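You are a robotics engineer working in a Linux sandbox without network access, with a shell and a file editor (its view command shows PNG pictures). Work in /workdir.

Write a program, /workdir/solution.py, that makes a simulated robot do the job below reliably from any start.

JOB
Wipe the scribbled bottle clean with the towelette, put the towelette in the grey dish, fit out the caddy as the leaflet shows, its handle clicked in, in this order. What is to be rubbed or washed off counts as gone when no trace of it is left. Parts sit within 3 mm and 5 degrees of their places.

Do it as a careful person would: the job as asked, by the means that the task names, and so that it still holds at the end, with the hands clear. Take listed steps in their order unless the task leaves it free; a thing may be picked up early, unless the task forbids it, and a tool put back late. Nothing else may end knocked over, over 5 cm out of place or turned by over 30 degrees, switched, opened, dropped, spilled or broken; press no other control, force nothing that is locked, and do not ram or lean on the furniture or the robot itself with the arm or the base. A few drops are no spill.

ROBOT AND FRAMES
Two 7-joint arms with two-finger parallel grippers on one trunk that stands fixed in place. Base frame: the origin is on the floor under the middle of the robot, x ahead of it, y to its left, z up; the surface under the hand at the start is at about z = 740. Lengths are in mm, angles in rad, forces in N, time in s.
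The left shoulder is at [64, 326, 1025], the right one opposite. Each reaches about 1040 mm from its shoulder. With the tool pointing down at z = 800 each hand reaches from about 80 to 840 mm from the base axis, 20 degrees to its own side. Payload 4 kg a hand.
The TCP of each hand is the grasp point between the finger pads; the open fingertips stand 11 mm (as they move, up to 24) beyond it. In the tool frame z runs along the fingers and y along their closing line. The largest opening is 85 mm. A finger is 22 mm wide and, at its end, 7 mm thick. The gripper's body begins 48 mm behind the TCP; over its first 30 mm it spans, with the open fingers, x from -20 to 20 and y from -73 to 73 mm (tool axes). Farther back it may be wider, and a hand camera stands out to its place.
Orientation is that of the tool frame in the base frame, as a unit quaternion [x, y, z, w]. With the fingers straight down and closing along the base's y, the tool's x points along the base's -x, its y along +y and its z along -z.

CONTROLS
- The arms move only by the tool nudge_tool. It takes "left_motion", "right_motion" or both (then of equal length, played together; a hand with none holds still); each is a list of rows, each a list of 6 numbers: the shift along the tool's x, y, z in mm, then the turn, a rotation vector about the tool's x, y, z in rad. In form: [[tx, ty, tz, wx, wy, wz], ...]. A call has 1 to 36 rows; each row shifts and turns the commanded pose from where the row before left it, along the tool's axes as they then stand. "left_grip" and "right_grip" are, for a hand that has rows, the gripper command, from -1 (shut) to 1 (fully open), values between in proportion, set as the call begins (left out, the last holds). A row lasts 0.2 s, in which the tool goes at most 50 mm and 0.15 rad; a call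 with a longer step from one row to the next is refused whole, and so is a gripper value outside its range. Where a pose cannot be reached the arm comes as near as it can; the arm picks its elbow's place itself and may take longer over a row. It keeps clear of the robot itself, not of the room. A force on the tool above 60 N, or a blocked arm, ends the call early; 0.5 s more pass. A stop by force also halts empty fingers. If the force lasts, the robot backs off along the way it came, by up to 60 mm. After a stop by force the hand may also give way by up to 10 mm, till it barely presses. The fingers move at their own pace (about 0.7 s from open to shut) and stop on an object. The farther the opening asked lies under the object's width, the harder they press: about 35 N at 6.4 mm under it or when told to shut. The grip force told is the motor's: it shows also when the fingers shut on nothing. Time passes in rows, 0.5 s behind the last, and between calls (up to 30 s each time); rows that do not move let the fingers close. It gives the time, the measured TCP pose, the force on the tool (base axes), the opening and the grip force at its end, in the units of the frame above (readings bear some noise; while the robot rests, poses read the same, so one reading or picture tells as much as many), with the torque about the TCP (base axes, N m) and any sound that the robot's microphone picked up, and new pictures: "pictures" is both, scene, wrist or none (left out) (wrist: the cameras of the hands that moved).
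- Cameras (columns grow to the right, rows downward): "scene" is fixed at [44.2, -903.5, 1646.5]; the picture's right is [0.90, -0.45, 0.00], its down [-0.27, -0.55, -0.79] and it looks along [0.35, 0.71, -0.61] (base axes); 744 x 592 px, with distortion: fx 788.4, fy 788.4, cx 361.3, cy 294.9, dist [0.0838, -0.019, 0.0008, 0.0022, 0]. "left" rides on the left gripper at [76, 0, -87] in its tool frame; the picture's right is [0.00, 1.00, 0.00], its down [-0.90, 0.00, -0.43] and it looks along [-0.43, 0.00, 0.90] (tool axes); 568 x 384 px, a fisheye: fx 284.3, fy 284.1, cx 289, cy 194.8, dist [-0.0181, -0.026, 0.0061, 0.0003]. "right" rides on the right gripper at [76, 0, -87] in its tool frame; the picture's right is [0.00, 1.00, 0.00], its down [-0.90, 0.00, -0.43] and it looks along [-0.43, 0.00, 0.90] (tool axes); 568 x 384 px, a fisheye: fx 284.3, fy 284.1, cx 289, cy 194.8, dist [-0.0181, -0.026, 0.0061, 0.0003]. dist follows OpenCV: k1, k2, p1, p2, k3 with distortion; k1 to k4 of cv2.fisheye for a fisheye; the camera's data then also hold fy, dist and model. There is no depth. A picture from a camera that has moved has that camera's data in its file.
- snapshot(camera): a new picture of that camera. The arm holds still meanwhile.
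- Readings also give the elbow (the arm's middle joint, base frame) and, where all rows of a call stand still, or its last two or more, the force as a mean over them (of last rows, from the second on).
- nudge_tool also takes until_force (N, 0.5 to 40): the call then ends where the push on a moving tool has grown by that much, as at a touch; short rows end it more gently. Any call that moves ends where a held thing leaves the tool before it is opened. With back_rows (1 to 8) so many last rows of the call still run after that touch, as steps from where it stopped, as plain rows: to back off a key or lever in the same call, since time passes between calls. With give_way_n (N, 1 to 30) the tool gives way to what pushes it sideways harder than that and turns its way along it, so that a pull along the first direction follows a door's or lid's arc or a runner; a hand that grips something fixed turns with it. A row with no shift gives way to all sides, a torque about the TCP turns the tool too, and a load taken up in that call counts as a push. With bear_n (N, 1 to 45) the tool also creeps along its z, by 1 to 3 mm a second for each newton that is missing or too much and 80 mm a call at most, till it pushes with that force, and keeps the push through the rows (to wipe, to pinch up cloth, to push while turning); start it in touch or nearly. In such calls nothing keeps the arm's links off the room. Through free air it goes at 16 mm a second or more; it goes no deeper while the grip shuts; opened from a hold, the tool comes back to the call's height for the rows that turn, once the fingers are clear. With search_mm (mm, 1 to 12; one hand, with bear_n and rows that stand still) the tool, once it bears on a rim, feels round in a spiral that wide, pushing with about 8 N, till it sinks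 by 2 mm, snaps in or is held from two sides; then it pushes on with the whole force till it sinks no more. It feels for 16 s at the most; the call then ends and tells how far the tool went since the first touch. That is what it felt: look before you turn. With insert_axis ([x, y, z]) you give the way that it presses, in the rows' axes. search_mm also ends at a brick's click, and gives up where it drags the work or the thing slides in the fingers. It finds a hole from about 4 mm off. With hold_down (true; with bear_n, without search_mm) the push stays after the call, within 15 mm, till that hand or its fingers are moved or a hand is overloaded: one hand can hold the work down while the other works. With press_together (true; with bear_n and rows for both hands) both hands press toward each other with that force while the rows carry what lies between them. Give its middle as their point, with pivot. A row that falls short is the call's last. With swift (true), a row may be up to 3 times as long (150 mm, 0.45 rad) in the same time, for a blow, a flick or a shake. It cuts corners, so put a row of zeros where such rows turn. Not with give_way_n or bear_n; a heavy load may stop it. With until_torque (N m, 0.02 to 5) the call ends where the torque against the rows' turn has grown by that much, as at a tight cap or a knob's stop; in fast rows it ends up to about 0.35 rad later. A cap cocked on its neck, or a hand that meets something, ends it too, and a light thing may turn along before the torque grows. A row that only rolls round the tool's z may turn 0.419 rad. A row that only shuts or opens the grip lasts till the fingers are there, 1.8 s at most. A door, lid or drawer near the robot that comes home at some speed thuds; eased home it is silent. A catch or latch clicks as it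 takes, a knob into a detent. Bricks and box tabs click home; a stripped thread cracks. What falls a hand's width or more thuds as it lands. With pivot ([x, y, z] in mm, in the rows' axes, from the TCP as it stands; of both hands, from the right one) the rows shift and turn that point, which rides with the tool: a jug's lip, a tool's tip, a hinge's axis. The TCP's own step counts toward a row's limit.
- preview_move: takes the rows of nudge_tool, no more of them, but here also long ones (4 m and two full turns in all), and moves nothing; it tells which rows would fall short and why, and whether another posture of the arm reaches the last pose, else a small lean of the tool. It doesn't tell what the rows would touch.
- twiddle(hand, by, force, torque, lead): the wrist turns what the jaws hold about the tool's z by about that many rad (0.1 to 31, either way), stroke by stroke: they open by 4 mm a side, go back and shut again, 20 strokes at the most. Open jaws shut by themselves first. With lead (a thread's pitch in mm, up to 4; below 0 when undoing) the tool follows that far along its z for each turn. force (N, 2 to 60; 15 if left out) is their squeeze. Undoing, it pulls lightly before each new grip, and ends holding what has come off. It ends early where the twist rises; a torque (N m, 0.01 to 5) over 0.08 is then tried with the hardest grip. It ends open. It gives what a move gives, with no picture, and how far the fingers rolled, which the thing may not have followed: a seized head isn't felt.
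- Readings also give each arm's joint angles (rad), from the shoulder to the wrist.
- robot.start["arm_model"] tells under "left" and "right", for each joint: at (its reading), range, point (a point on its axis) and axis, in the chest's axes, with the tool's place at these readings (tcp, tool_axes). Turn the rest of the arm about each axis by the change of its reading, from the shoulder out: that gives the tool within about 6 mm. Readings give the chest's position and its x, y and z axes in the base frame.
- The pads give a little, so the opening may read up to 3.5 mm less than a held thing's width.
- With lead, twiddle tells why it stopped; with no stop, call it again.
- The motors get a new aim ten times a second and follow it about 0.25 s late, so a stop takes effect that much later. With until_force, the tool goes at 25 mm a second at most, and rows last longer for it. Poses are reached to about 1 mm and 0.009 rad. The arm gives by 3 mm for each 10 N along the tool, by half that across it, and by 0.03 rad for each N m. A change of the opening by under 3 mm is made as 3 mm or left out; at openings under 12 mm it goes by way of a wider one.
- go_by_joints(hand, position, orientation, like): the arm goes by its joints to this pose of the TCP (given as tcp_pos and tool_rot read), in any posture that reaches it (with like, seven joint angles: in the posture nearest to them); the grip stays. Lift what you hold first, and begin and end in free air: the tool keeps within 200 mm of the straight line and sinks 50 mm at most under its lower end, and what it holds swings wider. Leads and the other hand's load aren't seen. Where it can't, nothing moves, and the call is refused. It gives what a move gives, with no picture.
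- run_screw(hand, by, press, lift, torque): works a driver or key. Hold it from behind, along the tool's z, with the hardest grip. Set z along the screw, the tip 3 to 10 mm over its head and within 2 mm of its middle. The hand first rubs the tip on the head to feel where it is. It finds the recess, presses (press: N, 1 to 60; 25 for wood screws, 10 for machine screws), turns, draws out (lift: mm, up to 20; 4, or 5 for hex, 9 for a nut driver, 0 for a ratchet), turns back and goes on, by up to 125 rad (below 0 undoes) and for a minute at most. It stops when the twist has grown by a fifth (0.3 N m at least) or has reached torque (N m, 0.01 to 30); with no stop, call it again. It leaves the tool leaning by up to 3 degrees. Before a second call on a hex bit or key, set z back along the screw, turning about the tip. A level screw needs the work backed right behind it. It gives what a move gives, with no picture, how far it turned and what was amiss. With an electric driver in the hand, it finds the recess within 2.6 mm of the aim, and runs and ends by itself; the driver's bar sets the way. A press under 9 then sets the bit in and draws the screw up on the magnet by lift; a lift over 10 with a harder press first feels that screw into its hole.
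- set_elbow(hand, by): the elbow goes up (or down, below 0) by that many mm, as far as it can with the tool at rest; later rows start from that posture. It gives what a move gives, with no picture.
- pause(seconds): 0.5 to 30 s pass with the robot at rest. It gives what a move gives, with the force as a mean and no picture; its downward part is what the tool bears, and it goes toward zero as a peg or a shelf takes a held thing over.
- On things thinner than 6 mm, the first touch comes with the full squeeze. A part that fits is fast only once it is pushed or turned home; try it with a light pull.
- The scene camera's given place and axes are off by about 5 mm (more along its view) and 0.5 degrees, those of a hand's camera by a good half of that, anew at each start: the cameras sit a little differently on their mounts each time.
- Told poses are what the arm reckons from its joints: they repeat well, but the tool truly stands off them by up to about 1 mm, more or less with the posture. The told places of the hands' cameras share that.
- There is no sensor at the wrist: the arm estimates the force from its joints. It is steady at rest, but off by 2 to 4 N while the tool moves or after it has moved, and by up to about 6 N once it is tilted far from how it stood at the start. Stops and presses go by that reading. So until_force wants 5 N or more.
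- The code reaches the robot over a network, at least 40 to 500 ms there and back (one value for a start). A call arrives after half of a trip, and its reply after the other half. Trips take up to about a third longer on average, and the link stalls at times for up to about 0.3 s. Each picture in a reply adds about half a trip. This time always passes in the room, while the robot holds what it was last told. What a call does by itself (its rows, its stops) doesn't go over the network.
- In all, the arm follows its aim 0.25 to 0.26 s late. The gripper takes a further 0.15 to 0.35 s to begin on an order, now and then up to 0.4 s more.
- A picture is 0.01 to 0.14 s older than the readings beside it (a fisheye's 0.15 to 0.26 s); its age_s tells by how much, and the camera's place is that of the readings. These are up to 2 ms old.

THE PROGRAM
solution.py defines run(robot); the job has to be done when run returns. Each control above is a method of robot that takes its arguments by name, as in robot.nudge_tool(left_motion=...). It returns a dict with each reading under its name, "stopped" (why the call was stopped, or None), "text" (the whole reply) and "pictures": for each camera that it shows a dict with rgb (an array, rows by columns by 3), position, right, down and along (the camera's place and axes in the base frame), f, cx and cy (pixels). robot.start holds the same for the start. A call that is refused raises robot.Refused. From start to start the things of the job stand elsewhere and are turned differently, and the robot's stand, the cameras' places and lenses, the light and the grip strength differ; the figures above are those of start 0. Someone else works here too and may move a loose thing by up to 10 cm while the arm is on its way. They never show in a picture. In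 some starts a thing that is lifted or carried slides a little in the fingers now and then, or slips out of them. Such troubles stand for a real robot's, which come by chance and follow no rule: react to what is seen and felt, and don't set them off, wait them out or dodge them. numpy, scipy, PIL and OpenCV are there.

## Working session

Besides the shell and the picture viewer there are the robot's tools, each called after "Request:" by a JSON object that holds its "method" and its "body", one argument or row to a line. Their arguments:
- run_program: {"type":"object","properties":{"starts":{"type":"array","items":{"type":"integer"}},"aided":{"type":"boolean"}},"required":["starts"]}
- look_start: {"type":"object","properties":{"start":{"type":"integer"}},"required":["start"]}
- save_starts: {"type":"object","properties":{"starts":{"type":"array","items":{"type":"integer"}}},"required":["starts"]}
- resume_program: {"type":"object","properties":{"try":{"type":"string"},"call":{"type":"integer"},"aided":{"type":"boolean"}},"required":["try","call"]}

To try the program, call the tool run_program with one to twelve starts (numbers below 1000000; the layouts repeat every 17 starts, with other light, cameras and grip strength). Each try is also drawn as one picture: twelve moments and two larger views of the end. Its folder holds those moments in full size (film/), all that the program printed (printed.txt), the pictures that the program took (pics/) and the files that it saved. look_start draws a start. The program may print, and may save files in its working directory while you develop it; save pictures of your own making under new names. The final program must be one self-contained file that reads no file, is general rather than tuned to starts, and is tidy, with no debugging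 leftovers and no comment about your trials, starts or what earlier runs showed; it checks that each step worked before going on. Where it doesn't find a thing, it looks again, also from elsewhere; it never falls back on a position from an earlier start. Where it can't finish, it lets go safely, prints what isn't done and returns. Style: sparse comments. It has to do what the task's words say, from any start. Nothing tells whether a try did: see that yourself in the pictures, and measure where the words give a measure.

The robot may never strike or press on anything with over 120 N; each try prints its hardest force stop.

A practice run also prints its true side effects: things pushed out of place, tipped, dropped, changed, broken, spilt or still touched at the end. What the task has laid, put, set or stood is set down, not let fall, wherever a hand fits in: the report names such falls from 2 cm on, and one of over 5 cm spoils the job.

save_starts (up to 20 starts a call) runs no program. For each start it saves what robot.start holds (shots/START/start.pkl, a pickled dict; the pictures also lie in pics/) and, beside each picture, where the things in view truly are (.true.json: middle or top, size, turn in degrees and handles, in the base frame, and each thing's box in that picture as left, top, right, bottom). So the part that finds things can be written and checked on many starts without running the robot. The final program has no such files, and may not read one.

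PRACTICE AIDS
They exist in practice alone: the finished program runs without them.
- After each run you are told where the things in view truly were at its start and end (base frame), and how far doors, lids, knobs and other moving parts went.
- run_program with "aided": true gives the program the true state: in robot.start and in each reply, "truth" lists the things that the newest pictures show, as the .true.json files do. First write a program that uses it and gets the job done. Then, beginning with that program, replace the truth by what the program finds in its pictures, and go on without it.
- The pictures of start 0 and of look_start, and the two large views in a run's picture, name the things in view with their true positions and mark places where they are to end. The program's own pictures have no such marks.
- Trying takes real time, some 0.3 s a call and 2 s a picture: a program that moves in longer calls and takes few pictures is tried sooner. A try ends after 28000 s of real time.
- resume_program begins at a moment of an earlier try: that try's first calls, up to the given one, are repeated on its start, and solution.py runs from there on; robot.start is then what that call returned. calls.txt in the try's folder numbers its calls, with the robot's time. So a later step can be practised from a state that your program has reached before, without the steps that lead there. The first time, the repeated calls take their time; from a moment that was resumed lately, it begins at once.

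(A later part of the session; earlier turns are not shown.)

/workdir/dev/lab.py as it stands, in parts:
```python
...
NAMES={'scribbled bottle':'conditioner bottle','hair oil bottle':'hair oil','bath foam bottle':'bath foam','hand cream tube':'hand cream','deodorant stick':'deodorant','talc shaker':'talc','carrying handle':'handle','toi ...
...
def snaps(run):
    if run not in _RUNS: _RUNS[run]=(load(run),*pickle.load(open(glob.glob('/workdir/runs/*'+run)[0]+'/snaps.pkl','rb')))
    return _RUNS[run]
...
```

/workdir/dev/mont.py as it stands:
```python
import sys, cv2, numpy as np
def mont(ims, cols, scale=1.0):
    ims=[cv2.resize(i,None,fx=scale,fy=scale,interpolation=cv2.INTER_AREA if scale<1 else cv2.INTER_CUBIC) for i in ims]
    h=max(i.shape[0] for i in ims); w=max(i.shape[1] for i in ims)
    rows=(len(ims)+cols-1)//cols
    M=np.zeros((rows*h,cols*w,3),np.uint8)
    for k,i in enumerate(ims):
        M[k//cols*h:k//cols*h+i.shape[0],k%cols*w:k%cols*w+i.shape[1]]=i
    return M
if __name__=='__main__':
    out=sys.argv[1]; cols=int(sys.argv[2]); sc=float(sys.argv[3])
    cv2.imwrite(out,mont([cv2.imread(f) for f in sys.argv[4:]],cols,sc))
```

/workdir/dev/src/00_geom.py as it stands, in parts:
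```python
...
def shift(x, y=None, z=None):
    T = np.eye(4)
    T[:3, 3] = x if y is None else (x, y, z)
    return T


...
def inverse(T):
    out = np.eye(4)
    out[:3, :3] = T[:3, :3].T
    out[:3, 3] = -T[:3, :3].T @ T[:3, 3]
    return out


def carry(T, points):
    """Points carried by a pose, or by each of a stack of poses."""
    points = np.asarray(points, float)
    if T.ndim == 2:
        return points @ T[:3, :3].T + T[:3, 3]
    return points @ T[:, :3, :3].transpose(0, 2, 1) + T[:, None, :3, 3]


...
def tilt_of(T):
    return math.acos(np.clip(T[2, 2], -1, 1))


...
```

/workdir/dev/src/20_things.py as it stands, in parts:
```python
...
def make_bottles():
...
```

Request:
{"method": "run_program", "body": {
  "starts": [0,1,2,3,4,5,6,7],
  "aided": true
}}

```text
start 0: the program ran to its end; ended at 4207 s after 2867 calls; force stops 0; side effects: none; picture: runs/013_start0/film.png
truly, at the start (base frame, mm): towelette middle [353.0, 119.0, 745.0], its own corners [[294.0, 192.0, 740.0], [287.0, 63.0, 741.0], [411.0, 51.0, 742.0], [419.0, 187.0, 740.0]], 92% lying open; scribbled bottle middle [676.0, 154.0, 806.0], turned -114.0 degrees; grey dish top [363.0, 390.0, 743.0], turned -90.0 degrees; toiletry caddy middle [552.0, 113.0, 775.0], turned -87.0 degrees; long divider middle [600.0, 413.0, 783.0], turned -82.0 degrees; short divider middle [521.0, 402.0, 783.0], turned -82.0 degrees; short divider middle [561.0, 407.0, 783.0], turned -82.0 degrees; bath foam bottle middle [361.0, -162.0, 803.0], turned 156.0 degrees; hair oil bottle middle [583.0, -138.0, 804.0], turned 59.0 degrees; talc shaker middle [360.0, 5.0, 797.0], turned 10.0 degrees; hand cream tube middle [515.0, -319.0, 800.0], turned 124.0 degrees;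 deodorant stick middle [333.0, -277.0, 796.0], turned 79.0 degrees; carrying handle middle [640.0, 419.0, 815.0], turned -82.0 degrees; grey dish middle [363.0, 390.0, 751.0], turned -90.0 degrees; divider stand middle [581.0, 410.0, 752.0], turned -82.0 degrees
truly, at the end (base frame, mm): towelette middle [353.0, 119.0, 745.0], its own corners [[294.0, 192.0, 740.0], [287.0, 63.0, 741.0], [411.0, 51.0, 742.0], [419.0, 187.0, 740.0]], 92% lying open; scribbled bottle middle [584.0, 192.0, 810.0], turned 94.0 degrees; grey dish top [363.0, 390.0, 743.0], turned -90.0 degrees; toiletry caddy middle [553.0, 113.0, 775.0], turned -88.0 degrees; long divider middle [553.0, 113.0, 782.0], turned -88.0 degrees; short divider middle [552.0, 151.0, 782.0], turned 2.0 degrees; short divider middle [554.0, 76.0, 782.0], turned 2.0 degrees; bath foam bottle middle [592.0, 35.0, 807.0], turned -88.0 degrees; hair oil bottle middle [588.0, 117.0, 808.0], turned -104.0 degrees; talc shaker middle [360.0, 5.0, 797.0], turned 10.0 degrees; hand cream tube middle [515.0, -319.0, 800.0], turned 124.0 degrees; deodorant stick middle [333.0, -277.0, 796.0], turned 79.0 degrees; carrying handle middle [640.0, 419.0, 815.0], turned -82.0 degrees; grey dish middle [363.0, 390.0, 751.0], turned -90.0 degrees; orange miniature middle [537.0, -620.0, 779.0], turned -90.0 degrees; divider stand middle [581.0, 410.0, 752.0], turned -82.0 degrees
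real 7737 cpu 79 [2866] let_go 
 [2866] recover

start 1: the program ran to its end; ended at 1004 s after 601 calls; force stops 0; side effects: none; picture: runs/013_start1/film.png
truly, at the start (base frame, mm): towelette middle [453.0, -31.0, 745.0], its own corners [[394.0, 42.0, 740.0], [387.0, -87.0, 741.0], [511.0, -99.0, 742.0], [519.0, 37.0, 740.0]], 92% lying open; scribbled bottle middle [683.0, -266.0, 806.0], turned -81.0 degrees; grey dish top [463.0, 240.0, 743.0], turned -90.0 degrees; toiletry caddy middle [632.0, -86.0, 775.0], turned 92.0 degrees; long divider middle [729.0, 291.0, 783.0], turned -87.0 degrees; short divider middle [649.0, 288.0, 783.0], turned -87.0 degrees; short divider middle [689.0, 289.0, 783.0], turned -87.0 degrees; bath foam bottle middle [481.0, -308.0, 803.0], turned 176.0 degrees; hair oil bottle middle [529.0, -436.0, 804.0], turned -5.0 degrees; talc shaker middle [568.0, -288.0, 797.0], turned -157.0 degrees; hand cream tube middle [755.0, -272.0, 800.0], turned -102.0 degrees; deodorant stick middle [598.0, -412.0, 796.0], turned -81.0 degrees; carrying handle middle [769.0, 293.0, 815.0], turned -87.0 degrees; grey dish middle [463.0, 240.0, 751.0], turned -90.0 degrees
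truly, at the end (base frame, mm): towelette middle [453.0, -31.0, 745.0], its own corners [[394.0, 42.0, 740.0], [387.0, -87.0, 741.0], [511.0, -99.0, 742.0], [519.0, 37.0, 740.0]], 92% lying open; scribbled bottle middle [479.0, -179.0, 806.0], turned -1.0 degrees; grey dish top [463.0, 240.0, 743.0], turned -90.0 degrees; toiletry caddy middle [637.0, -99.0, 775.0], turned 91.0 degrees; long divider middle [637.0, -99.0, 782.0], turned -90.0 degrees; short divider middle [637.0, -61.0, 782.0], turned 1.0 degrees; short divider middle [637.0, -137.0, 782.0], turned -179.0 degrees; bath foam bottle middle [481.0, -308.0, 803.0], turned 176.0 degrees; hair oil bottle middle [529.0, -436.0, 804.0], turned -5.0 degrees; talc shaker middle [568.0, -288.0, 797.0], turned -157.0 degrees; hand cream tube middle [755.0, -272.0, 800.0], turned -102.0 degrees; deodorant stick middle [598.0, -412.0, 796.0], turned -81.0 degrees; carrying handle middle [769.0, 293.0, 815.0], turned -87.0 degrees; grey dish middle [463.0, 240.0, 751.0], turned -90.0 degrees; post stand middle [568.0, 710.0, 751.0], turned -90.0 degrees
real 2342 cpu 26  [597] unload left
  [599] doubt conditioner bottle ->

start 2: the program ran to its end; ended at 4517 s after 2733 calls; force stops 0; side effects: none; picture: runs/013_start2/film.png
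truly, at the start (base frame, mm): towelette middle [503.0, 119.0, 745.0], its own corners [[444.0, 192.0, 740.0], [437.0, 63.0, 741.0], [561.0, 51.0, 742.0], [569.0, 187.0, 740.0]], 92% lying open; scribbled bottle middle [451.0, -115.0, 806.0], turned -25.0 degrees; grey dish top [513.0, 390.0, 743.0], turned -90.0 degrees; toiletry caddy middle [661.0, 93.0, 775.0], turned -84.0 degrees; long divider middle [734.0, 441.0, 783.0], turned -81.0 degrees; short divider middle [656.0, 427.0, 783.0], turned -81.0 degrees; short divider middle [695.0, 434.0, 783.0], turned -81.0 degrees; bath foam bottle middle [608.0, -145.0, 803.0], turned -140.0 degrees; hair oil bottle middle [476.0, -14.0, 804.0], turned -84.0 degrees; talc shaker middle [751.0, -164.0, 797.0], turned -62.0 degrees; hand cream tube middle [716.0, -89.0, 800.0], turned 22.0 degrees; deodorant stick middle [605.0, -340.0, 796.0], turned -56.0 degrees; carrying handle middle [774.0, 447.0, 815.0], turned -81.0 degrees; grey dish middle [513.0, 390.0, 751.0], turned -90.0 degrees
truly, at the end (base frame, mm): towelette middle [503.0, 119.0, 745.0], its own corners [[444.0, 192.0, 740.0], [437.0, 63.0, 741.0], [561.0, 51.0, 742.0], [569.0, 187.0, 740.0]], 92% lying open; scribbled bottle middle [690.0, 173.0, 810.0], turned -83.0 degrees; grey dish top [513.0, 390.0, 743.0], turned -90.0 degrees; toiletry caddy middle [663.0, 92.0, 775.0], turned -84.0 degrees; long divider middle [663.0, 92.0, 782.0], turned -84.0 degrees; short divider middle [659.0, 130.0, 782.0], turned 6.0 degrees; short divider middle [667.0, 54.0, 782.0], turned 6.0 degrees; bath foam bottle middle [707.0, 20.0, 807.0], turned -85.0 degrees; hair oil bottle middle [699.0, 97.0, 808.0], turned -86.0 degrees; talc shaker middle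 [751.0, -164.0, 797.0], turned -62.0 degrees; hand cream tube middle [619.0, 170.0, 804.0], turned -87.0 degrees; deodorant stick middle [605.0, -340.0, 796.0], turned -56.0 degrees; carrying handle middle [774.0, 447.0, 815.0], turned -81.0 degrees; grey dish middle [513.0, 390.0, 751.0], turned -90.0 degrees; soap saucer middle [546.0, -630.0, 751.0], turned -86.0 degrees; guest soap middle [478.0, -715.0, 753.0], turned -98.0 degrees
real 8728 cpu 70 [2733] let_go 
 [2733] recover

start 3: the program ran to its end; ended at 4525 s after 2837 calls; force stops 0; side effects: none; picture: runs/013_start3/film.png
truly, at the start (base frame, mm): towelette middle [403.0, 119.0, 745.0], its own corners [[344.0, 192.0, 740.0], [337.0, 63.0, 741.0], [461.0, 51.0, 742.0], [469.0, 187.0, 740.0]], 92% lying open; scribbled bottle middle [406.0, -214.0, 806.0], turned 111.0 degrees; grey dish top [413.0, 390.0, 743.0], turned -90.0 degrees; toiletry caddy middle [579.0, 87.0, 775.0], turned 91.0 degrees; long divider middle [678.0, 415.0, 783.0], turned -101.0 degrees; short divider middle [599.0, 430.0, 783.0], turned -101.0 degrees; short divider middle [638.0, 422.0, 783.0], turned -101.0 degrees; bath foam bottle middle [714.0, -71.0, 803.0], turned 42.0 degrees; hair oil bottle middle [406.0, -61.0, 804.0], turned -62.0 degrees; talc shaker middle [676.0, -181.0, 797.0], turned 7.0 degrees; hand cream tube middle [592.0, -156.0, 800.0], turned -85.0 degrees; deodorant stick middle [532.0, -89.0, 796.0], turned 13.0 degrees; carrying handle middle [717.0, 407.0, 815.0], turned -101.0 degrees; grey dish middle [413.0, 390.0, 751.0], turned -90.0 degrees; leaflet middle [861.0, 24.0, 873.0], turned -90.0 degrees
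truly, at the end (base frame, mm): towelette middle [387.0, 115.0, 744.0], its own corners [[312.0, 174.0, 740.0], [337.0, 43.0, 741.0], [459.0, 62.0, 742.0], [435.0, 197.0, 740.0]], 93% lying open; scribbled bottle middle [556.0, 142.0, 810.0], turned 106.0 degrees; grey dish top [413.0, 390.0, 743.0], turned -90.0 degrees; toiletry caddy middle [539.0, 68.0, 775.0], turned 103.0 degrees; long divider middle [539.0, 69.0, 782.0], turned -77.0 degrees; short divider middle [530.0, 105.0, 782.0], turned 13.0 degrees; short divider middle [548.0, 32.0, 782.0], turned 13.0 degrees; bath foam bottle middle [587.0, 9.0, 807.0], turned 102.0 degrees; hair oil bottle middle [574.0, 75.0, 808.0], turned -77.0 degrees; talc shaker middle [676.0, -181.0, 797.0], turned 7.0 degrees; hand cream tube middle [592.0, -156.0, 800.0], turned -85.0 degrees; deodorant stick middle [532.0, -89.0, 796.0], turned 13.0 degrees; carrying handle middle [717.0, 407.0, 815.0], turned -101.0 degrees; grey dish middle [413.0, 390.0, 751.0], turned -90.0 degrees; soap saucer middle [446.0, -630.0, 751.0], turned -86.0 degrees; orange miniature middle [587.0, -620.0, 779.0], turned -90.0 degrees
real 8578 cpu 75 [2836] let_go 
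 [2836] recover

start 4: the program ran to its end; ended at 4334 s after 2941 calls; force stops 0; side effects: none; picture: runs/013_start4/film.png
truly, at the start (base frame, mm): towelette middle [503.0, 69.0, 745.0], its own corners [[444.0, 142.0, 740.0], [437.0, 13.0, 741.0], [561.0, 1.0, 742.0], [569.0, 137.0, 740.0]], 92% lying open; scribbled bottle middle [581.0, -408.0, 806.0], turned 141.0 degrees; grey dish top [513.0, 340.0, 743.0], turned -90.0 degrees; toiletry caddy middle [587.0, -141.0, 775.0], turned -173.0 degrees; long divider middle [770.0, 391.0, 783.0], turned -73.0 degrees; short divider middle [693.0, 367.0, 783.0], turned -73.0 degrees; short divider middle [732.0, 379.0, 783.0], turned -73.0 degrees; bath foam bottle middle [470.0, -327.0, 803.0], turned -7.0 degrees; hair oil bottle middle [691.0, 47.0, 804.0], turned -99.0 degrees; talc shaker middle [759.0, 142.0, 797.0], turned -92.0 degrees; hand cream tube middle [833.0, 73.0, 800.0], turned -38.0 degrees; deodorant stick middle [546.0, -281.0, 796.0], turned 14.0 degrees; carrying handle middle [808.0, 403.0, 815.0], turned -73.0 degrees; grey dish middle [513.0, 340.0, 751.0], turned -90.0 degrees
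truly, at the end (base frame, mm): towelette middle [503.0, 69.0, 745.0], its own corners [[444.0, 142.0, 740.0], [437.0, 13.0, 741.0], [561.0, 1.0, 742.0], [569.0, 137.0, 740.0]], 92% lying open; scribbled bottle middle [671.0, -167.0, 810.0], turned -172.0 degrees; grey dish top [513.0, 340.0, 743.0], turned -90.0 degrees; toiletry caddy middle [588.0, -143.0, 775.0], turned -173.0 degrees; long divider middle [588.0, -143.0, 782.0], turned -173.0 degrees; short divider middle [626.0, -138.0, 782.0], turned -83.0 degrees; short divider middle [551.0, -147.0, 782.0], turned -83.0 degrees; bath foam bottle middle [524.0, -186.0, 807.0], turned 8.0 degrees; hair oil bottle middle [594.0, -179.0, 808.0], turned -172.0 degrees; talc shaker middle [759.0, 142.0, 797.0], turned -92.0 degrees; hand cream tube middle [667.0, -97.0, 804.0], turned 8.0 degrees; deodorant stick middle [546.0, -281.0, 796.0], turned 14.0 degrees; carrying handle middle [808.0, 403.0, 815.0], turned -73.0 degrees; grey dish middle [513.0, 340.0, 751.0], turned -90.0 degrees; soap saucer middle [546.0, -680.0, 751.0], turned -86.0 degrees; corner cap middle [560.0, 732.0, 764.0], turned 90.0 degrees
real 8110 cpu 90 [2940] let_go 
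 [2940] recover

start 5: the program ran to its end; ended at 4550 s after 3110 calls; force stops 0; side effects: none; picture: runs/013_start5/film.png
truly, at the start (base frame, mm): towelette middle [403.0, 119.0, 745.0], its own corners [[344.0, 192.0, 740.0], [337.0, 63.0, 741.0], [461.0, 51.0, 742.0], [469.0, 187.0, 740.0]], 92% lying open; scribbled bottle middle [391.0, -4.0, 806.0], turned -172.0 degrees; grey dish top [413.0, 390.0, 743.0], turned -90.0 degrees; toiletry caddy middle [553.0, 110.0, 775.0], turned -88.0 degrees; long divider middle [675.0, 417.0, 783.0], turned -106.0 degrees; short divider middle [598.0, 439.0, 783.0], turned -106.0 degrees; short divider middle [636.0, 428.0, 783.0], turned -106.0 degrees; bath foam bottle middle [492.0, -353.0, 803.0], turned -165.0 degrees; hair oil bottle middle [596.0, -87.0, 804.0], turned -102.0 degrees; talc shaker middle [697.0, -86.0, 797.0], turned 7.0 degrees; hand cream tube middle [607.0, -268.0, 800.0], turned -154.0 degrees; deodorant stick middle [419.0, -182.0, 796.0], turned -137.0 degrees; carrying handle middle [713.0, 406.0, 815.0], turned -106.0 degrees; grey dish middle [413.0, 390.0, 751.0], turned -90.0 degrees; divider stand middle [655.0, 423.0, 752.0], turned -106.0 degrees
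truly, at the end (base frame, mm): towelette middle [403.0, 119.0, 745.0], its own corners [[344.0, 192.0, 740.0], [337.0, 63.0, 741.0], [461.0, 51.0, 742.0], [469.0, 187.0, 740.0]], 92% lying open; scribbled bottle middle [585.0, 193.0, 810.0], turned 93.0 degrees; grey dish top [413.0, 390.0, 743.0], turned -90.0 degrees; toiletry caddy middle [553.0, 111.0, 775.0], turned -88.0 degrees; long divider middle [553.0, 111.0, 782.0], turned -88.0 degrees; short divider middle [551.0, 149.0, 782.0], turned 2.0 degrees; short divider middle [554.0, 73.0, 782.0], turned 2.0 degrees; bath foam bottle middle [492.0, -353.0, 803.0], turned -165.0 degrees; hair oil bottle middle [596.0, -87.0, 804.0], turned -102.0 degrees; talc shaker middle [697.0, -86.0, 797.0], turned 7.0 degrees; hand cream tube middle [607.0, -268.0, 800.0], turned -154.0 degrees; deodorant stick middle [419.0, -182.0, 796.0], turned -137.0 degrees; carrying handle middle [713.0, 406.0, 815.0], turned -106.0 degrees; grey dish middle [413.0, 390.0, 751.0], turned -90.0 degrees; soap saucer middle [446.0, -630.0, 751.0], turned -86.0 degrees; orange miniature middle [587.0, -620.0, 779.0], turned -90.0 degrees
real 8684 cpu 82 [3109] let_go 
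 [3109] recover

start 6: the program ran to its end; ended at 4687 s after 3030 calls; force stops 0; side effects: none; picture: runs/013_start6/film.png
truly, at the start (base frame, mm): towelette middle [353.0, 69.0, 745.0], its own corners [[294.0, 142.0, 740.0], [287.0, 13.0, 741.0], [411.0, 1.0, 742.0], [419.0, 137.0, 740.0]], 92% lying open; scribbled bottle middle [388.0, -182.0, 806.0], turned -6.0 degrees; grey dish top [363.0, 340.0, 743.0], turned -90.0 degrees; toiletry caddy middle [575.0, 53.0, 775.0], turned -98.0 degrees; long divider middle [592.0, 359.0, 783.0], turned -82.0 degrees; short divider middle [513.0, 348.0, 783.0], turned -82.0 degrees; short divider middle [552.0, 354.0, 783.0], turned -82.0 degrees; bath foam bottle middle [425.0, -381.0, 803.0], turned -44.0 degrees; hair oil bottle middle [614.0, -195.0, 804.0], turned -40.0 degrees; talc shaker middle [329.0, -74.0, 797.0], turned -144.0 degrees; hand cream tube middle [590.0, -321.0, 800.0], turned 75.0 degrees; deodorant stick middle [466.0, -209.0, 796.0], turned 58.0 degrees; carrying handle middle [631.0, 365.0, 815.0], turned -82.0 degrees; grey dish middle [363.0, 340.0, 751.0], turned -90.0 degrees; divider stand middle [572.0, 356.0, 752.0], turned -82.0 degrees
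truly, at the end (base frame, mm): towelette middle [353.0, 69.0, 745.0], its own corners [[294.0, 142.0, 740.0], [287.0, 13.0, 741.0], [411.0, 1.0, 742.0], [419.0, 137.0, 740.0]], 92% lying open; scribbled bottle middle [621.0, 129.0, 810.0], turned -96.0 degrees; grey dish top [363.0, 340.0, 743.0], turned -90.0 degrees; toiletry caddy middle [577.0, 52.0, 775.0], turned -98.0 degrees; long divider middle [577.0, 52.0, 782.0], turned -98.0 degrees; short divider middle [582.0, 90.0, 782.0], turned -8.0 degrees; short divider middle [572.0, 14.0, 782.0], turned -8.0 degrees; bath foam bottle middle [425.0, -381.0, 803.0], turned -44.0 degrees; hair oil bottle middle [614.0, -195.0, 804.0], turned -40.0 degrees; talc shaker middle [329.0, -74.0, 797.0], turned -144.0 degrees; hand cream tube middle [590.0, -321.0, 800.0], turned 75.0 degrees; deodorant stick middle [466.0, -209.0, 796.0], turned 58.0 degrees; carrying handle middle [631.0, 365.0, 815.0], turned -82.0 degrees; grey dish middle [363.0, 340.0, 751.0], turned -90.0 degrees; divider stand middle [572.0, 356.0, 752.0], turned -82.0 degrees; orange miniature middle [537.0, -670.0, 779.0], turned -90.0 degrees
real 9120 cpu 81 [3029] let_go 
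 [3029] recover

start 7: the program ran to its end; ended at 4144 s after 2970 calls; force stops 0; side effects: none; picture: runs/013_start7/film.png
truly, at the start (base frame, mm): towelette middle [353.0, 169.0, 745.0], its own corners [[294.0, 242.0, 740.0], [287.0, 113.0, 741.0], [411.0, 101.0, 742.0], [419.0, 237.0, 740.0]], 92% lying open; scribbled bottle middle [380.0, -57.0, 806.0], turned -171.0 degrees; grey dish top [363.0, 440.0, 743.0], turned -90.0 degrees; toiletry caddy middle [513.0, 102.0, 775.0], turned -96.0 degrees; long divider middle [622.0, 458.0, 783.0], turned -94.0 degrees; short divider middle [542.0, 464.0, 783.0], turned -94.0 degrees; short divider middle [582.0, 461.0, 783.0], turned -94.0 degrees; bath foam bottle middle [343.0, -139.0, 803.0], turned -28.0 degrees; hair oil bottle middle [531.0, -80.0, 804.0], turned -8.0 degrees; talc shaker middle [651.0, -64.0, 797.0], turned 149.0 degrees; hand cream tube middle [462.0, -80.0, 800.0], turned 7.0 degrees; deodorant stick middle [308.0, -227.0, 796.0], turned 91.0 degrees; carrying handle middle [662.0, 455.0, 815.0], turned -94.0 degrees; divider stand middle [602.0, 460.0, 752.0], turned -94.0 degrees; grey dish middle [363.0, 440.0, 751.0], turned -90.0 degrees; rack post middle [526.0, 832.0, 795.0], turned 90.0 degrees
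truly, at the end (base frame, mm): towelette middle [353.0, 169.0, 745.0], its own corners [[294.0, 242.0, 740.0], [287.0, 113.0, 741.0], [411.0, 101.0, 742.0], [419.0, 237.0, 740.0]], 92% lying open; scribbled bottle middle [557.0, 179.0, 810.0], turned 86.0 degrees; grey dish top [363.0, 440.0, 743.0], turned -90.0 degrees; toiletry caddy middle [514.0, 103.0, 775.0], turned -97.0 degrees; long divider middle [514.0, 103.0, 782.0], turned -97.0 degrees; short divider middle [518.0, 141.0, 782.0], turned -7.0 degrees; short divider middle [510.0, 65.0, 782.0], turned -7.0 degrees; bath foam bottle middle [343.0, -139.0, 803.0], turned -28.0 degrees; hair oil bottle middle [531.0, -80.0, 804.0], turned -8.0 degrees; talc shaker middle [651.0, -64.0, 797.0], turned 149.0 degrees; hand cream tube middle [462.0, -80.0, 800.0], turned 7.0 degrees; deodorant stick middle [308.0, -227.0, 796.0], turned 91.0 degrees; carrying handle middle [662.0, 455.0, 815.0], turned -94.0 degrees; orange miniature middle [537.0, -570.0, 779.0], turned -90.0 degrees; grey dish middle [363.0, 440.0, 751.0], turned -90.0 degrees; soap saucer middle [396.0, -580.0, 751.0], turned -86.0 degrees
real 8044 cpu 80 [2969] let_go 
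 [2969] recover
```

```bash
cd /workdir/dev; for s in 0 2; do echo == $s; sed -n 18,400p ../runs/013_start$s/out.txt | grep -v "track caddy\|close_on\|plan \|recover" | cut -c1-150 | sed -n 14,62p; done
```

```text
== 0
 [65] check_grasp left -> [551 152 863] y2 t1 ERR [-0.4 -0.1 -1.9] 0.2 t1 slid [-0.7 0.2 0.4] [0.1 0.9 -0.3]
 [70] lower left -> -0.19
[74] take left conditioner bottle <seat c0.0 w32>
 [76] track conditioner bottle -> [675 154 806] y63 t0 ERR [-0.5 0 -0 ] -2.7 t0
[81] seat left
 [84] check_grasp left -> [584 192 860] y-89 t3 ERR [-0.1 -2.1 -2.1] -1.6 t3 slid [3.4 0.3 26.4] [-0.1 -3.2 1 ]
 [86] check_grasp left -> [585 191 891] y-88 t0 ERR [0.5 -2.1 -1.6] -1.8 t0 slid [3.7 0.5 26 ] [-0.3 -3.3 1.1]
 [89] lower left -> -0.72
 [93] track conditioner bottle -> [585 191 809] y-86 t0 ERR [0.5 -0.5 -1.2] 0.3 t0 misfit 1.8 2.0
 [97] track conditioner bottle -> [584 192 809] y-86 t0 ERR [0.2 -0.2 -0.9] 0.4 t0 misfit 2.1 2.2
[93] inspect conditioner bottle -> True
[97] read_label hair oil
 [99] track hair oil -> [583 -137 803] y58 t0 ERR [-0.4 0.6 -0.7] -0.9 t0
= -> [583 -137 803] y58 t0 ERR [-0.4 0.6 -0.7] -0.9 t0
[99] take right hair oil <seat c0.2 w38>
 [101] track hair oil -> [582 -137 803] y60 t0 ERR [-0.6 0.7 -0.8] 0.8 t0
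[107] seat right
 [110] check_grasp right -> [591 114 888] y-88 t0 ERR [3.2 -1.2 -2.2] -0.3 t1 slid [-2.3 0.1 2.1] [-0 -0.1 0.6]
 [115] lower right -> -1.58
 [119] track hair oil -> [587 116 807] y-83 t0 ERR [0.8 0.4 -0.7] 4.9 t0 misfit 2.5 0.0
 [124] track hair oil -> [587 116 807] y-58 t0 ERR [0.6 -0 -0.7] 30.1 t0 misfit 2.4 0.1
[119] inspect hair oil -> False
[124] take left hair oil <seat c0.0 w38>
 [126] track hair oil -> [587 116 807] y-43 t0 ERR [0.8 0.1 -0.9] 45.3 t0 misfit 2.3 0.1
[130] seat left
 [132] check_grasp left -> [589 112 884] y-87 t0 ERR [0.8 -1.6 -3.1] 46.5 t0 slid [-1.8 0.6 4.4] [-0 -0.2 -1.2]
 [134] check_grasp left -> [589 113 888] y-87 t1 ERR [0.9 -3.3 -3.7] 46.7 t0 slid [-2 0.7 4.5] [-0.2 -1.3 -1.4]
 [139] lower left -> -2.22
 [143] track hair oil -> [589 119 807] y-76 t0 ERR [1.5 -0.3 -0.9] 58.0 t0 misfit 4.7 0.1
 [147] track hair oil -> [589 118 807] y-93 t0 ERR [0.7 -0.6 -1 ] 41.0 t0 misfit 3.9 0.1
[143] inspect hair oil -> False
[147] take left hair oil <seat c0.0 w38>
 [149] track hair oil -> [589 118 807] y-71 t0 ERR [0.8 -0.7 -1.3] 63.0 t0 misfit 3.9 0.2
[153] seat left
 [155] check_grasp left -> [590 112 888] y-87 t0 ERR [0.7 -2 -3.4] 63.8 t0 slid [-2.1 0.5 1.8] [-0.2 -0.8 -0.9]
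 [159] lower left -> -2.67
 [163] track hair oil -> [590 117 807] y-73 t0 ERR [0.8 0.4 -0.9] 79.2 t0 misfit 3.4 0.1
 [167] track hair oil -> [590 117 807] y-101 t0 ERR [0.6 0.1 -1 ] 51.1 t0 misfit 2.6 0.0
[163] inspect hair oil -> False
[167] take left hair oil <seat c0.0 w38>
 [169] track hair oil -> [590 117 807] y-115 t0 ERR [0.6 -0 -1.3] 36.9 t0 misfit 2.5 0.1
[173] seat left
 [175] check_grasp left -> [589 112 887] y-87 t1 ERR [1.1 -2.3 -3.3] 36.8 t0 slid [-2.1 0.6 2.9] [0.2 -0.5 -1 ]
 [184] lower left -> -2.43
 [188] track hair oil -> [590 118 807] y-95 t0 ERR [0.7 0.7 -1.1] 31.0 t0 misfit 3.5 0.1
 [192] track hair oil -> [590 117 807] y-131 t0 ERR [0.9 0.1 -1.1] -5.0 t0 misfit 2.8 0.1
[188] inspect hair oil -> False
[192] take left hair oil <seat c0.0 w38>
 [194] track hair oil -> [590 117 807] y-138 t0 ERR [0.8 0.2 -1 ] -11.7 t0 misfit 2.8 0.1
== 2
 [64] check_grasp left -> [659 129 863] y7 t1 ERR [0.1 -0.2 -1.1] 0.5 t1 slid [-0.5 0.2 0.3] [-0.4 -0.4 -0.4]
 [69] lower left -> -0.00
[73] take left conditioner bottle <seat c0.0 w32>
 [75] track conditioner bottle -> [451 -115 806] y-26 t0 ERR [-0.3 0.1 0.2] -1.0 t0
[80] seat left
 [82] check_grasp left -> [689 175 890] y-84 t3 ERR [-0.7 4 0.1] -1.0 t1 slid [-1.1 0.5 0.7] [0.7 -2.7 0.5]
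 [84] check_grasp left -> [688 172 891] y-84 t0 ERR [-0.7 4.5 -0.1] -0.9 t3 slid [-1.4 0.7 0.8] [1.1 -2.9 0.9]
 [93] lower left -> 1.59
 [97] track conditioner bottle -> [689 164 810] y-87 t0 ERR [-0.4 0.4 -0.3] -1.9 t0 misfit 6.7 2.9
[97] take left conditioner bottle <seat c0.0 w32>
 [99] track conditioner bottle -> [689 164 810] y-87 t0 ERR [0 -0.2 0.2] -2.0 t0 misfit 7.2 3.0
[103] seat left
 [105] check_grasp left -> [691 167 891] y-83 t2 ERR [0.7 -2.5 -1.1] -1.4 t0 slid [-1.6 0.3 0.4] [-0 -2.3 -0.3]
 [107] check_grasp left -> [691 170 891] y-84 t0 ERR [0.6 -2.8 -1.2] -2.1 t2 slid [-2.2 0.6 1 ] [0.3 -2.2 0.4]
 [116] lower left -> -0.26
 [120] track conditioner bottle -> [691 176 810] y-79 t0 ERR [1.2 -0.6 -0.2] 3.3 t0 misfit 5.6 5.2
[120] take left conditioner bottle <seat c0.0 w32>
 [122] track conditioner bottle -> [691 177 810] y-79 t0 ERR [1.2 -0.3 -0.4] 3.3 t0 misfit 5.8 5.2
[126] seat left
 [128] check_grasp left -> [691 168 891] y-86 t3 ERR [1.9 -3.3 -0.1] 0.2 t0 slid [-1.4 0.7 0.1] [-0.4 -2.5 2 ]
 [130] check_grasp left -> [689 172 891] y-83 t1 ERR [1.3 -2.9 -1.3] 1.0 t3 slid [-1.4 0.8 0.3] [-0.4 -1.8 0.9]
 [135] lower left -> -0.09
 [139] track conditioner bottle -> [689 176 810] y-81 t0 ERR [1 -0.4 -0.1] 2.7 t0 misfit 4.6 2.6
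 [143] track conditioner bottle -> [688 175 810] y-84 t0 ERR [0 -0.7 -0 ] 0.1 t0 misfit 4.7 0.2
[139] inspect conditioner bottle -> False
[143] take left conditioner bottle <seat c0.0 w32>
 [145] track conditioner bottle -> [689 175 810] y-82 t0 ERR [0.9 -0.8 -0 ] 1.7 t0 misfit 4.5 1.7
[149] seat left
 [151] check_grasp left -> [691 169 891] y-86 t2 ERR [0.6 -2.4 -0.9] -0.6 t0 slid [-0.7 0.4 0.2] [-0.7 -2.2 1.6]
 [160] lower left -> 4.83
 [164] track conditioner bottle -> [688 174 810] y-79 t0 ERR [0.4 -0.6 -0.4] 3.1 t0 misfit 3.8 5.0
 [168] track conditioner bottle -> [688 174 810] y-83 t0 ERR [-0.3 -0.6 -0.3] -0.5 t0 misfit 4.3 1.5
[164] inspect conditioner bottle -> False
[168] take left conditioner bottle <seat c0.0 w32>
 [170] track conditioner bottle -> [688 174 810] y-81 t0 ERR [0.3 -0.6 -0.2] 0.6 t0 misfit 4.1 2.7
[175] seat left
 [177] check_grasp left -> [691 167 891] y-85 t3 ERR [2.1 -3.7 -0.8] -0.7 t0 slid [-1.6 0.7 0.5] [-0.4 -3.2 0.8]
 [179] check_grasp left -> [690 172 891] y-84 t3 ERR [0.7 -2.3 -1 ] -1.1 t3 slid [-1.6 0.7 1 ] [0.2 -0.8 1.3]
 [186] lower left -> -0.37
 [190] track conditioner bottle -> [690 174 810] y-82 t0 ERR [1.1 -0 -0.3] 1.3 t0 misfit 3.3 2.2
 [194] track conditioner bottle -> [689 174 810] y-82 t0 ERR [0.1 0.4 -0.1] 0.5 t0 misfit 3.6 1.6
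[190] inspect conditioner bottle -> False
[194] take left conditioner bottle <seat c0.0 w32>
 [196] track conditioner bottle -> [690 174 810] y-84 t0 ERR [0.7 0.2 -0.1] -1.3 t0 misfit 3.3 0.3
[200] seat left
 [202] check_grasp left -> [689 168 881] y-85 t3 ERR [1.3 -3.2 0.2] -2.6 t3 slid [-0.7 0.6 10.3] [1.6 -3.4 0.3]
 [204] check_grasp left -> [691 169 892] y-83 t3 ERR [2.2 -5.1 0.1] -0.7 t3 slid [-0.5 1 9.9] [1.2 -5.9 -1.1]
 [206] check_grasp left -> [689 174 890] y-83 t6 ERR [0.9 -1.1 -0.6] -0.3 t6 slid [-0.6 1 10.9] [2.3 -0.6 -1.8]
 [215] lower left -> -0.43
```

```bash
cd /workdir/dev; python3 - <<'E'
from lab import *
log,sn,shots=snaps('013_start2')
print(len(log),len(sn),len(shots))
print([t for t in log[81][2]['truth'] if 'scrib' in t['name']] if 'truth' in log[81][2] else log[81][2].keys())
from collections import Counter
for s in range(8):
    log,sn,shots=snaps(f'013_start{s}')
    print(s,Counter(l for n,l,S in sn if l.startswith(('check_grasp',))), Counter(l for n,l,S in sn if l.startswith(('take','locate','unload'))))
E
for s in 1 3; do echo == $s; grep -n "Trying\|locate\|hunt\|NOWAY\|unload" ../runs/013_start$s/out.txt | cut -c1-150 | head -24; done
```

```text
2734 2249 587
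[{'name': 'scribbled bottle', 'centre': [690.0, 171.0, 890.0], 'size': [54.0, 32.0, 132.0], 'yaw': -83.0, 'tilt': 1, 'foot_top_z': [824.0, 956.0]}]
0 Counter({'check_grasp ': 137}) Counter({'take bath foam': 106, 'locate bath foam': 7, 'take hair oil': 6, 'take long divider': 1, 'take first short divider': 1, 'take second short divider': 1, 'take conditioner bottle': 1})
1 Counter({'check_grasp ': 63}) Counter({'take conditioner bottle': 19, 'locate conditioner bottle': 3, 'take long divider': 1, 'take first short divider': 1, 'take second short divider': 1, 'unload ': 1})
2 Counter({'check_grasp ': 259}) Counter({'take hand cream': 80, 'take conditioner bottle': 32, 'locate hand cream': 2, 'take long divider': 1, 'take first short divider': 1, 'take second short divider': 1, 'take hair oil': 1, 'take bath foam': 1})
3 Counter({'check_grasp ': 227}) Counter({'take conditioner bottle': 84, 'take bath foam': 29, 'locate bath foam': 4, 'locate conditioner bottle': 3, 'take long divider': 1, 'take first short divider': 1, 'take second short divider': 1, 'unload ': 1, 'locate caddy': 1, 'take hair oil': 1})
4 Counter({'check_grasp ': 220}) Counter({'take bath foam': 62, 'take conditioner bottle': 44, 'locate bath foam': 18, 'take hand cream': 5, 'take long divider': 1, 'take first short divider': 1, 'take second short divider': 1, 'locate conditioner bottle': 1, 'take hair oil': 1})
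5 Counter({'check_grasp ': 232}) Counter({'take conditioner bottle': 117, 'take long divider': 1, 'take first short divider': 1, 'take second short divider': 1})
6 Counter({'check_grasp ': 315}) Counter({'take conditioner bottle': 117, 'take long divider': 1, 'take first short divider': 1, 'take second short divider': 1})
7 Counter({'check_grasp ': 218}) Counter({'take conditioner bottle': 117, 'locate conditioner bottle': 2, 'take long divider': 1, 'take first short divider': 1, 'take second short divider': 1})
== 1
69:Trying again: the conditioner bottle did not go in
76:Trying again: the conditioner bottle did not go in
83:Trying again: the conditioner bottle did not go in
90:Trying again: the conditioner bottle did not go in
97:Trying again: the conditioner bottle did not go in
157:Trying again: the conditioner bottle is not where it was
159:[238] locate conditioner bottle
160: [241] hunt conditioner bottle -> [665 -12 736] True
166:Trying again: the conditioner bottle is not where it was
168:[244] locate conditioner bottle
169: [246] hunt conditioner bottle -> [664 -12 730] False
170: [248] hunt conditioner bottle -> [675 -14 746] True
338:Trying again: the conditioner bottle is not where it was
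340:[528] locate conditioner bottle
341: [530] hunt conditioner bottle -> [664 -8 733] True
354:Trying again: the conditioner bottle did not go in
361:Trying again: the conditioner bottle did not go in
368:Trying again: the conditioner bottle did not go in
377:Trying again: the conditioner bottle did not go in
386:Trying again: the conditioner bottle did not go in
393:Trying again: something is in the way of the conditioner bottle
399:Trying again: something is in the way of the conditioner bottle
405:Trying again: something is in the way of the conditioner bottle
411:Trying again: something is in the way of the conditioner bottle
== 3
140:Trying again: the left hand was stopped: stopped in row 5 (left hand): the held thing left the tool; the commanded pose is now the measured one
143:[238] locate conditioner bottle
144: [242] hunt conditioner bottle -> [622 174 746] False
145: [244] hunt conditioner bottle -> [621 176 743] False
146: [246] hunt conditioner bottle -> [618 173 744] True
356:Trying again: the conditioner bottle hangs awry in the fingers
358: [605] unload left
360:[609] locate conditioner bottle
361: [614] hunt conditioner bottle -> [481 -197 740] True
369:Trying again: the caddy is not where it was
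371:[624] locate caddy
372: [627] hunt caddy -> [495 70 740] False
373: [629] hunt caddy -> [539 68 740] True
1161:Trying again: the conditioner bottle is not where it was
1163:[2032] locate conditioner bottle
1164: [2034] hunt conditioner bottle -> [555 154 748] True
1286:Trying again: the bath foam is not where it was
1288:[2250] locate bath foam
1289: [2253] hunt bath foam -> [599 -7 747] True
1483:Trying again: the left hand was stopped: stopped in row 5 (left hand): the held thing left the tool; the commanded pose is now the measured one
1486:[2611] locate bath foam
1487: [2615] hunt bath foam -> [595 -3 744] True
1558:Trying again: the bath foam is not where it was
1560:[2740] locate bath foam
```

```bash
cd /workdir/dev; cat > t/slide.py <<'E'
import sys; sys.path.insert(0,'/workdir/dev')
from lab import *
INV={v:k for k,v in NAMES.items()}
def cases(runs):
    for run in runs:
        log,sn,shots=snaps(run); last=None
        for n,lab,S in sn:
            if lab.startswith('take '): last=n
            if not lab.startswith('check_grasp'): continue
            for side,(aim,l,grasp,hold,pinch,busy) in S['hands'].items():
                if not l or 'divider' in l: continue
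                r=log[n-1][2]; t=[t for t in r.get('truth',[]) if t['name']==INV[l] and 'centre' in t]
                if not t: continue
                T=shift(r[side+'_tcp_pos']); T[:3,:3]=Rotation.from_quat(r[side+'_tool_rot']).as_matrix()
                yield run,n,side,l,T,hold,t[0],last
if __name__=='__main__':
    B={t.name:t for t in make_bottles()}; seen=set(); out=[]
    for run,n,side,l,T,hold,t,last in cases([f'013_start{s}' for s in range(8)]):
        if (run,last) in seen: continue
        seen.add((run,last)); N=T@inverse(hold['pose'])
        d=(np.array(t['centre'])-carry(N,B[l].middle))@T[:3,:3]
        out.append((run[-1],l,side,round(hold['cost'],1),round(hold['width']),n,*d,t['tilt'],math.degrees(tilt_of(N))))
    from collections import defaultdict
    G=defaultdict(list)
    for o in out: G[o[:5]].append(o[5:])
    for k,v in G.items():
        v=np.array(v); calm=v[v[:,3]<4]; sl=v[v[:,3]>=4]
        print(k,len(v),'calm',len(calm),np.median(calm[:,1:],0).round(1) if len(calm) else '',calm[:,1:].std(0).round(1) if len(calm) else '','slid',[tuple(int(round(x)) for x in r[1:5]) for r in sl[:7]])
E
python3 t/slide.py
```

```text
('0', 'conditioner bottle', 'left', np.float64(0.0), 32) 1 calm 0   slid [(3, 0, 24, 3)]
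('0', 'hair oil', 'right', np.float64(0.2), 38) 1 calm 1 [ 0.6  0.2 -0.6  1.   0.2] [0. 0. 0. 0. 0.] slid []
('0', 'hair oil', 'left', np.float64(0.0), 38) 5 calm 5 [-0.2 -0.  -1.3  0.   0.2] [0.3 0.4 1.1 0.  0.2] slid []
('0', 'bath foam', 'left', np.float64(0.0), 30) 54 calm 54 [ 1.4 -0.9 -2.6  0.5  1.3] [1.1 0.5 1.2 1.  0.3] slid []
('0', 'bath foam', 'left', np.float64(0.2), 31) 45 calm 45 [ 1.6 -0.8 -2.8  1.   1.1] [0.7 0.5 1.2 0.9 0.2] slid []
('1', 'conditioner bottle', 'right', np.float64(0.2), 32) 2 calm 2 [ 2.5 -0.   1.5  2.   0.2] [1.  0.5 1.1 2.  0.1] slid []
('1', 'conditioner bottle', 'left', np.float64(0.2), 32) 16 calm 15 [ 0.9 -0.2  0.6  0.   0.3] [0.6 0.3 0.7 0.5 0.2] slid [(-4, 0, 5, 6)]
('2', 'conditioner bottle', 'left', np.float64(0.0), 32) 32 calm 29 [ 0.5 -0.1 -0.1  0.   0.2] [0.5 0.3 0.9 0.3 0.1] slid [(0, -2, 10, 3), (4, 2, 38, 2), (0, 0, 5, 0)]
('2', 'hair oil', 'left', np.float64(0.2), 38) 1 calm 1 [-0.8  0.1 -0.5  0.   0.5] [0. 0. 0. 0. 0.] slid []
('2', 'bath foam', 'left', np.float64(0.9), 53) 1 calm 1 [ 0.4 -0.4 -0.7  0.   0.3] [0. 0. 0. 0. 0.] slid []
('2', 'hand cream', 'left', np.float64(0.6), 16) 1 calm 1 [0.3 0.3 1.8 1.  0.2] [0. 0. 0. 0. 0.] slid []
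('2', 'hand cream', 'left', np.float64(0.0), 14) 77 calm 77 [ 0.7 -0.2 -0.3  0.   0.3] [1.2 0.4 0.5 0.5 0.1] slid []
('3', 'conditioner bottle', 'left', np.float64(0.0), 32) 22 calm 21 [ 0.1 -0.   0.2  0.   0.3] [0.4 0.3 0.8 0.5 0.1] slid [(0, -1, 43, 1)]
('3', 'conditioner bottle', 'left', np.float64(0.2), 32) 61 calm 59 [ 0.3 -0.1  0.2  0.   0.3] [0.7 0.3 0.9 0.4 0.1] slid [(0, 0, 4, 1), (1, 0, 6, 0)]
('3', 'hair oil', 'left', np.float64(0.0), 38) 1 calm 1 [ 0.3 -0.2  0.6  0.   0.3] [0. 0. 0. 0. 0.] slid []
('3', 'bath foam', 'right', np.float64(0.2), 31) 4 calm 4 [-0.3  0.1  0.3  0.   0.2] [0.9 0.5 0.7 0.  0.1] slid []
('3', 'bath foam', 'left', np.float64(0.0), 30) 22 calm 21 [ 0.1 -0.1 -0.1  0.   0.3] [2.3 0.4 1.5 2.2 0.1] slid [(1, 0, 5, 1)]
('4', 'conditioner bottle', 'right', np.float64(0.0), 32) 40 calm 38 [-0.   0.1 -0.3  0.   0.3] [0.5 0.3 0.7 0.3 0.2] slid [(4, 2, 38, 1), (-1, 0, 7, 1)]
('4', 'conditioner bottle', 'right', np.float64(0.2), 32) 2 calm 1 [ 0.2  0.1 -0.7  1.   0.5] [0. 0. 0. 0. 0.] slid [(7, 1, 9, 13)]
('4', 'hair oil', 'right', np.float64(0.2), 38) 1 calm 1 [ 0.4  0.2 -0.3  1.   0.7] [0. 0. 0. 0. 0.] slid []
('4', 'bath foam', 'right', np.float64(0.0), 30) 61 calm 60 [ 0.4 -0.1 -0.8  0.   0.4] [2.4 0.7 1.4 2.2 0.1] slid [(2, 0, 4, 2)]
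('4', 'hand cream', 'left', np.float64(0.6), 16) 1 calm 1 [-1.4  0.4  3.  19.   0.3] [0. 0. 0. 0. 0.] slid []
('4', 'hand cream', 'right', np.float64(0.0), 14) 4 calm 4 [-0.8 -0.2 -0.   0.5  0.4] [3.4 0.7 0.9 0.8 0.1] slid []
('5', 'conditioner bottle', 'left', np.float64(0.0), 32) 117 calm 117 [-0.8  0.   0.3  0.   0.4] [0.6 0.3 0.4 0.4 0.2] slid []
('6', 'conditioner bottle', 'left', np.float64(0.0), 32) 117 calm 115 [ 1.5 -0.5 -0.4  0.   0.3] [0.5 0.4 0.9 0.3 0.1] slid [(2, -1, 6, 0), (1, -1, 4, 0)]
('7', 'conditioner bottle', 'left', np.float64(0.0), 32) 115 calm 112 [ 0.3  0.6 -0.2  0.   0.5] [1.3 0.4 0.7 1.8 0.2] slid [(0, 1, 6, 0), (0, 1, 9, 0), (0, 1, 6, 0)]
```

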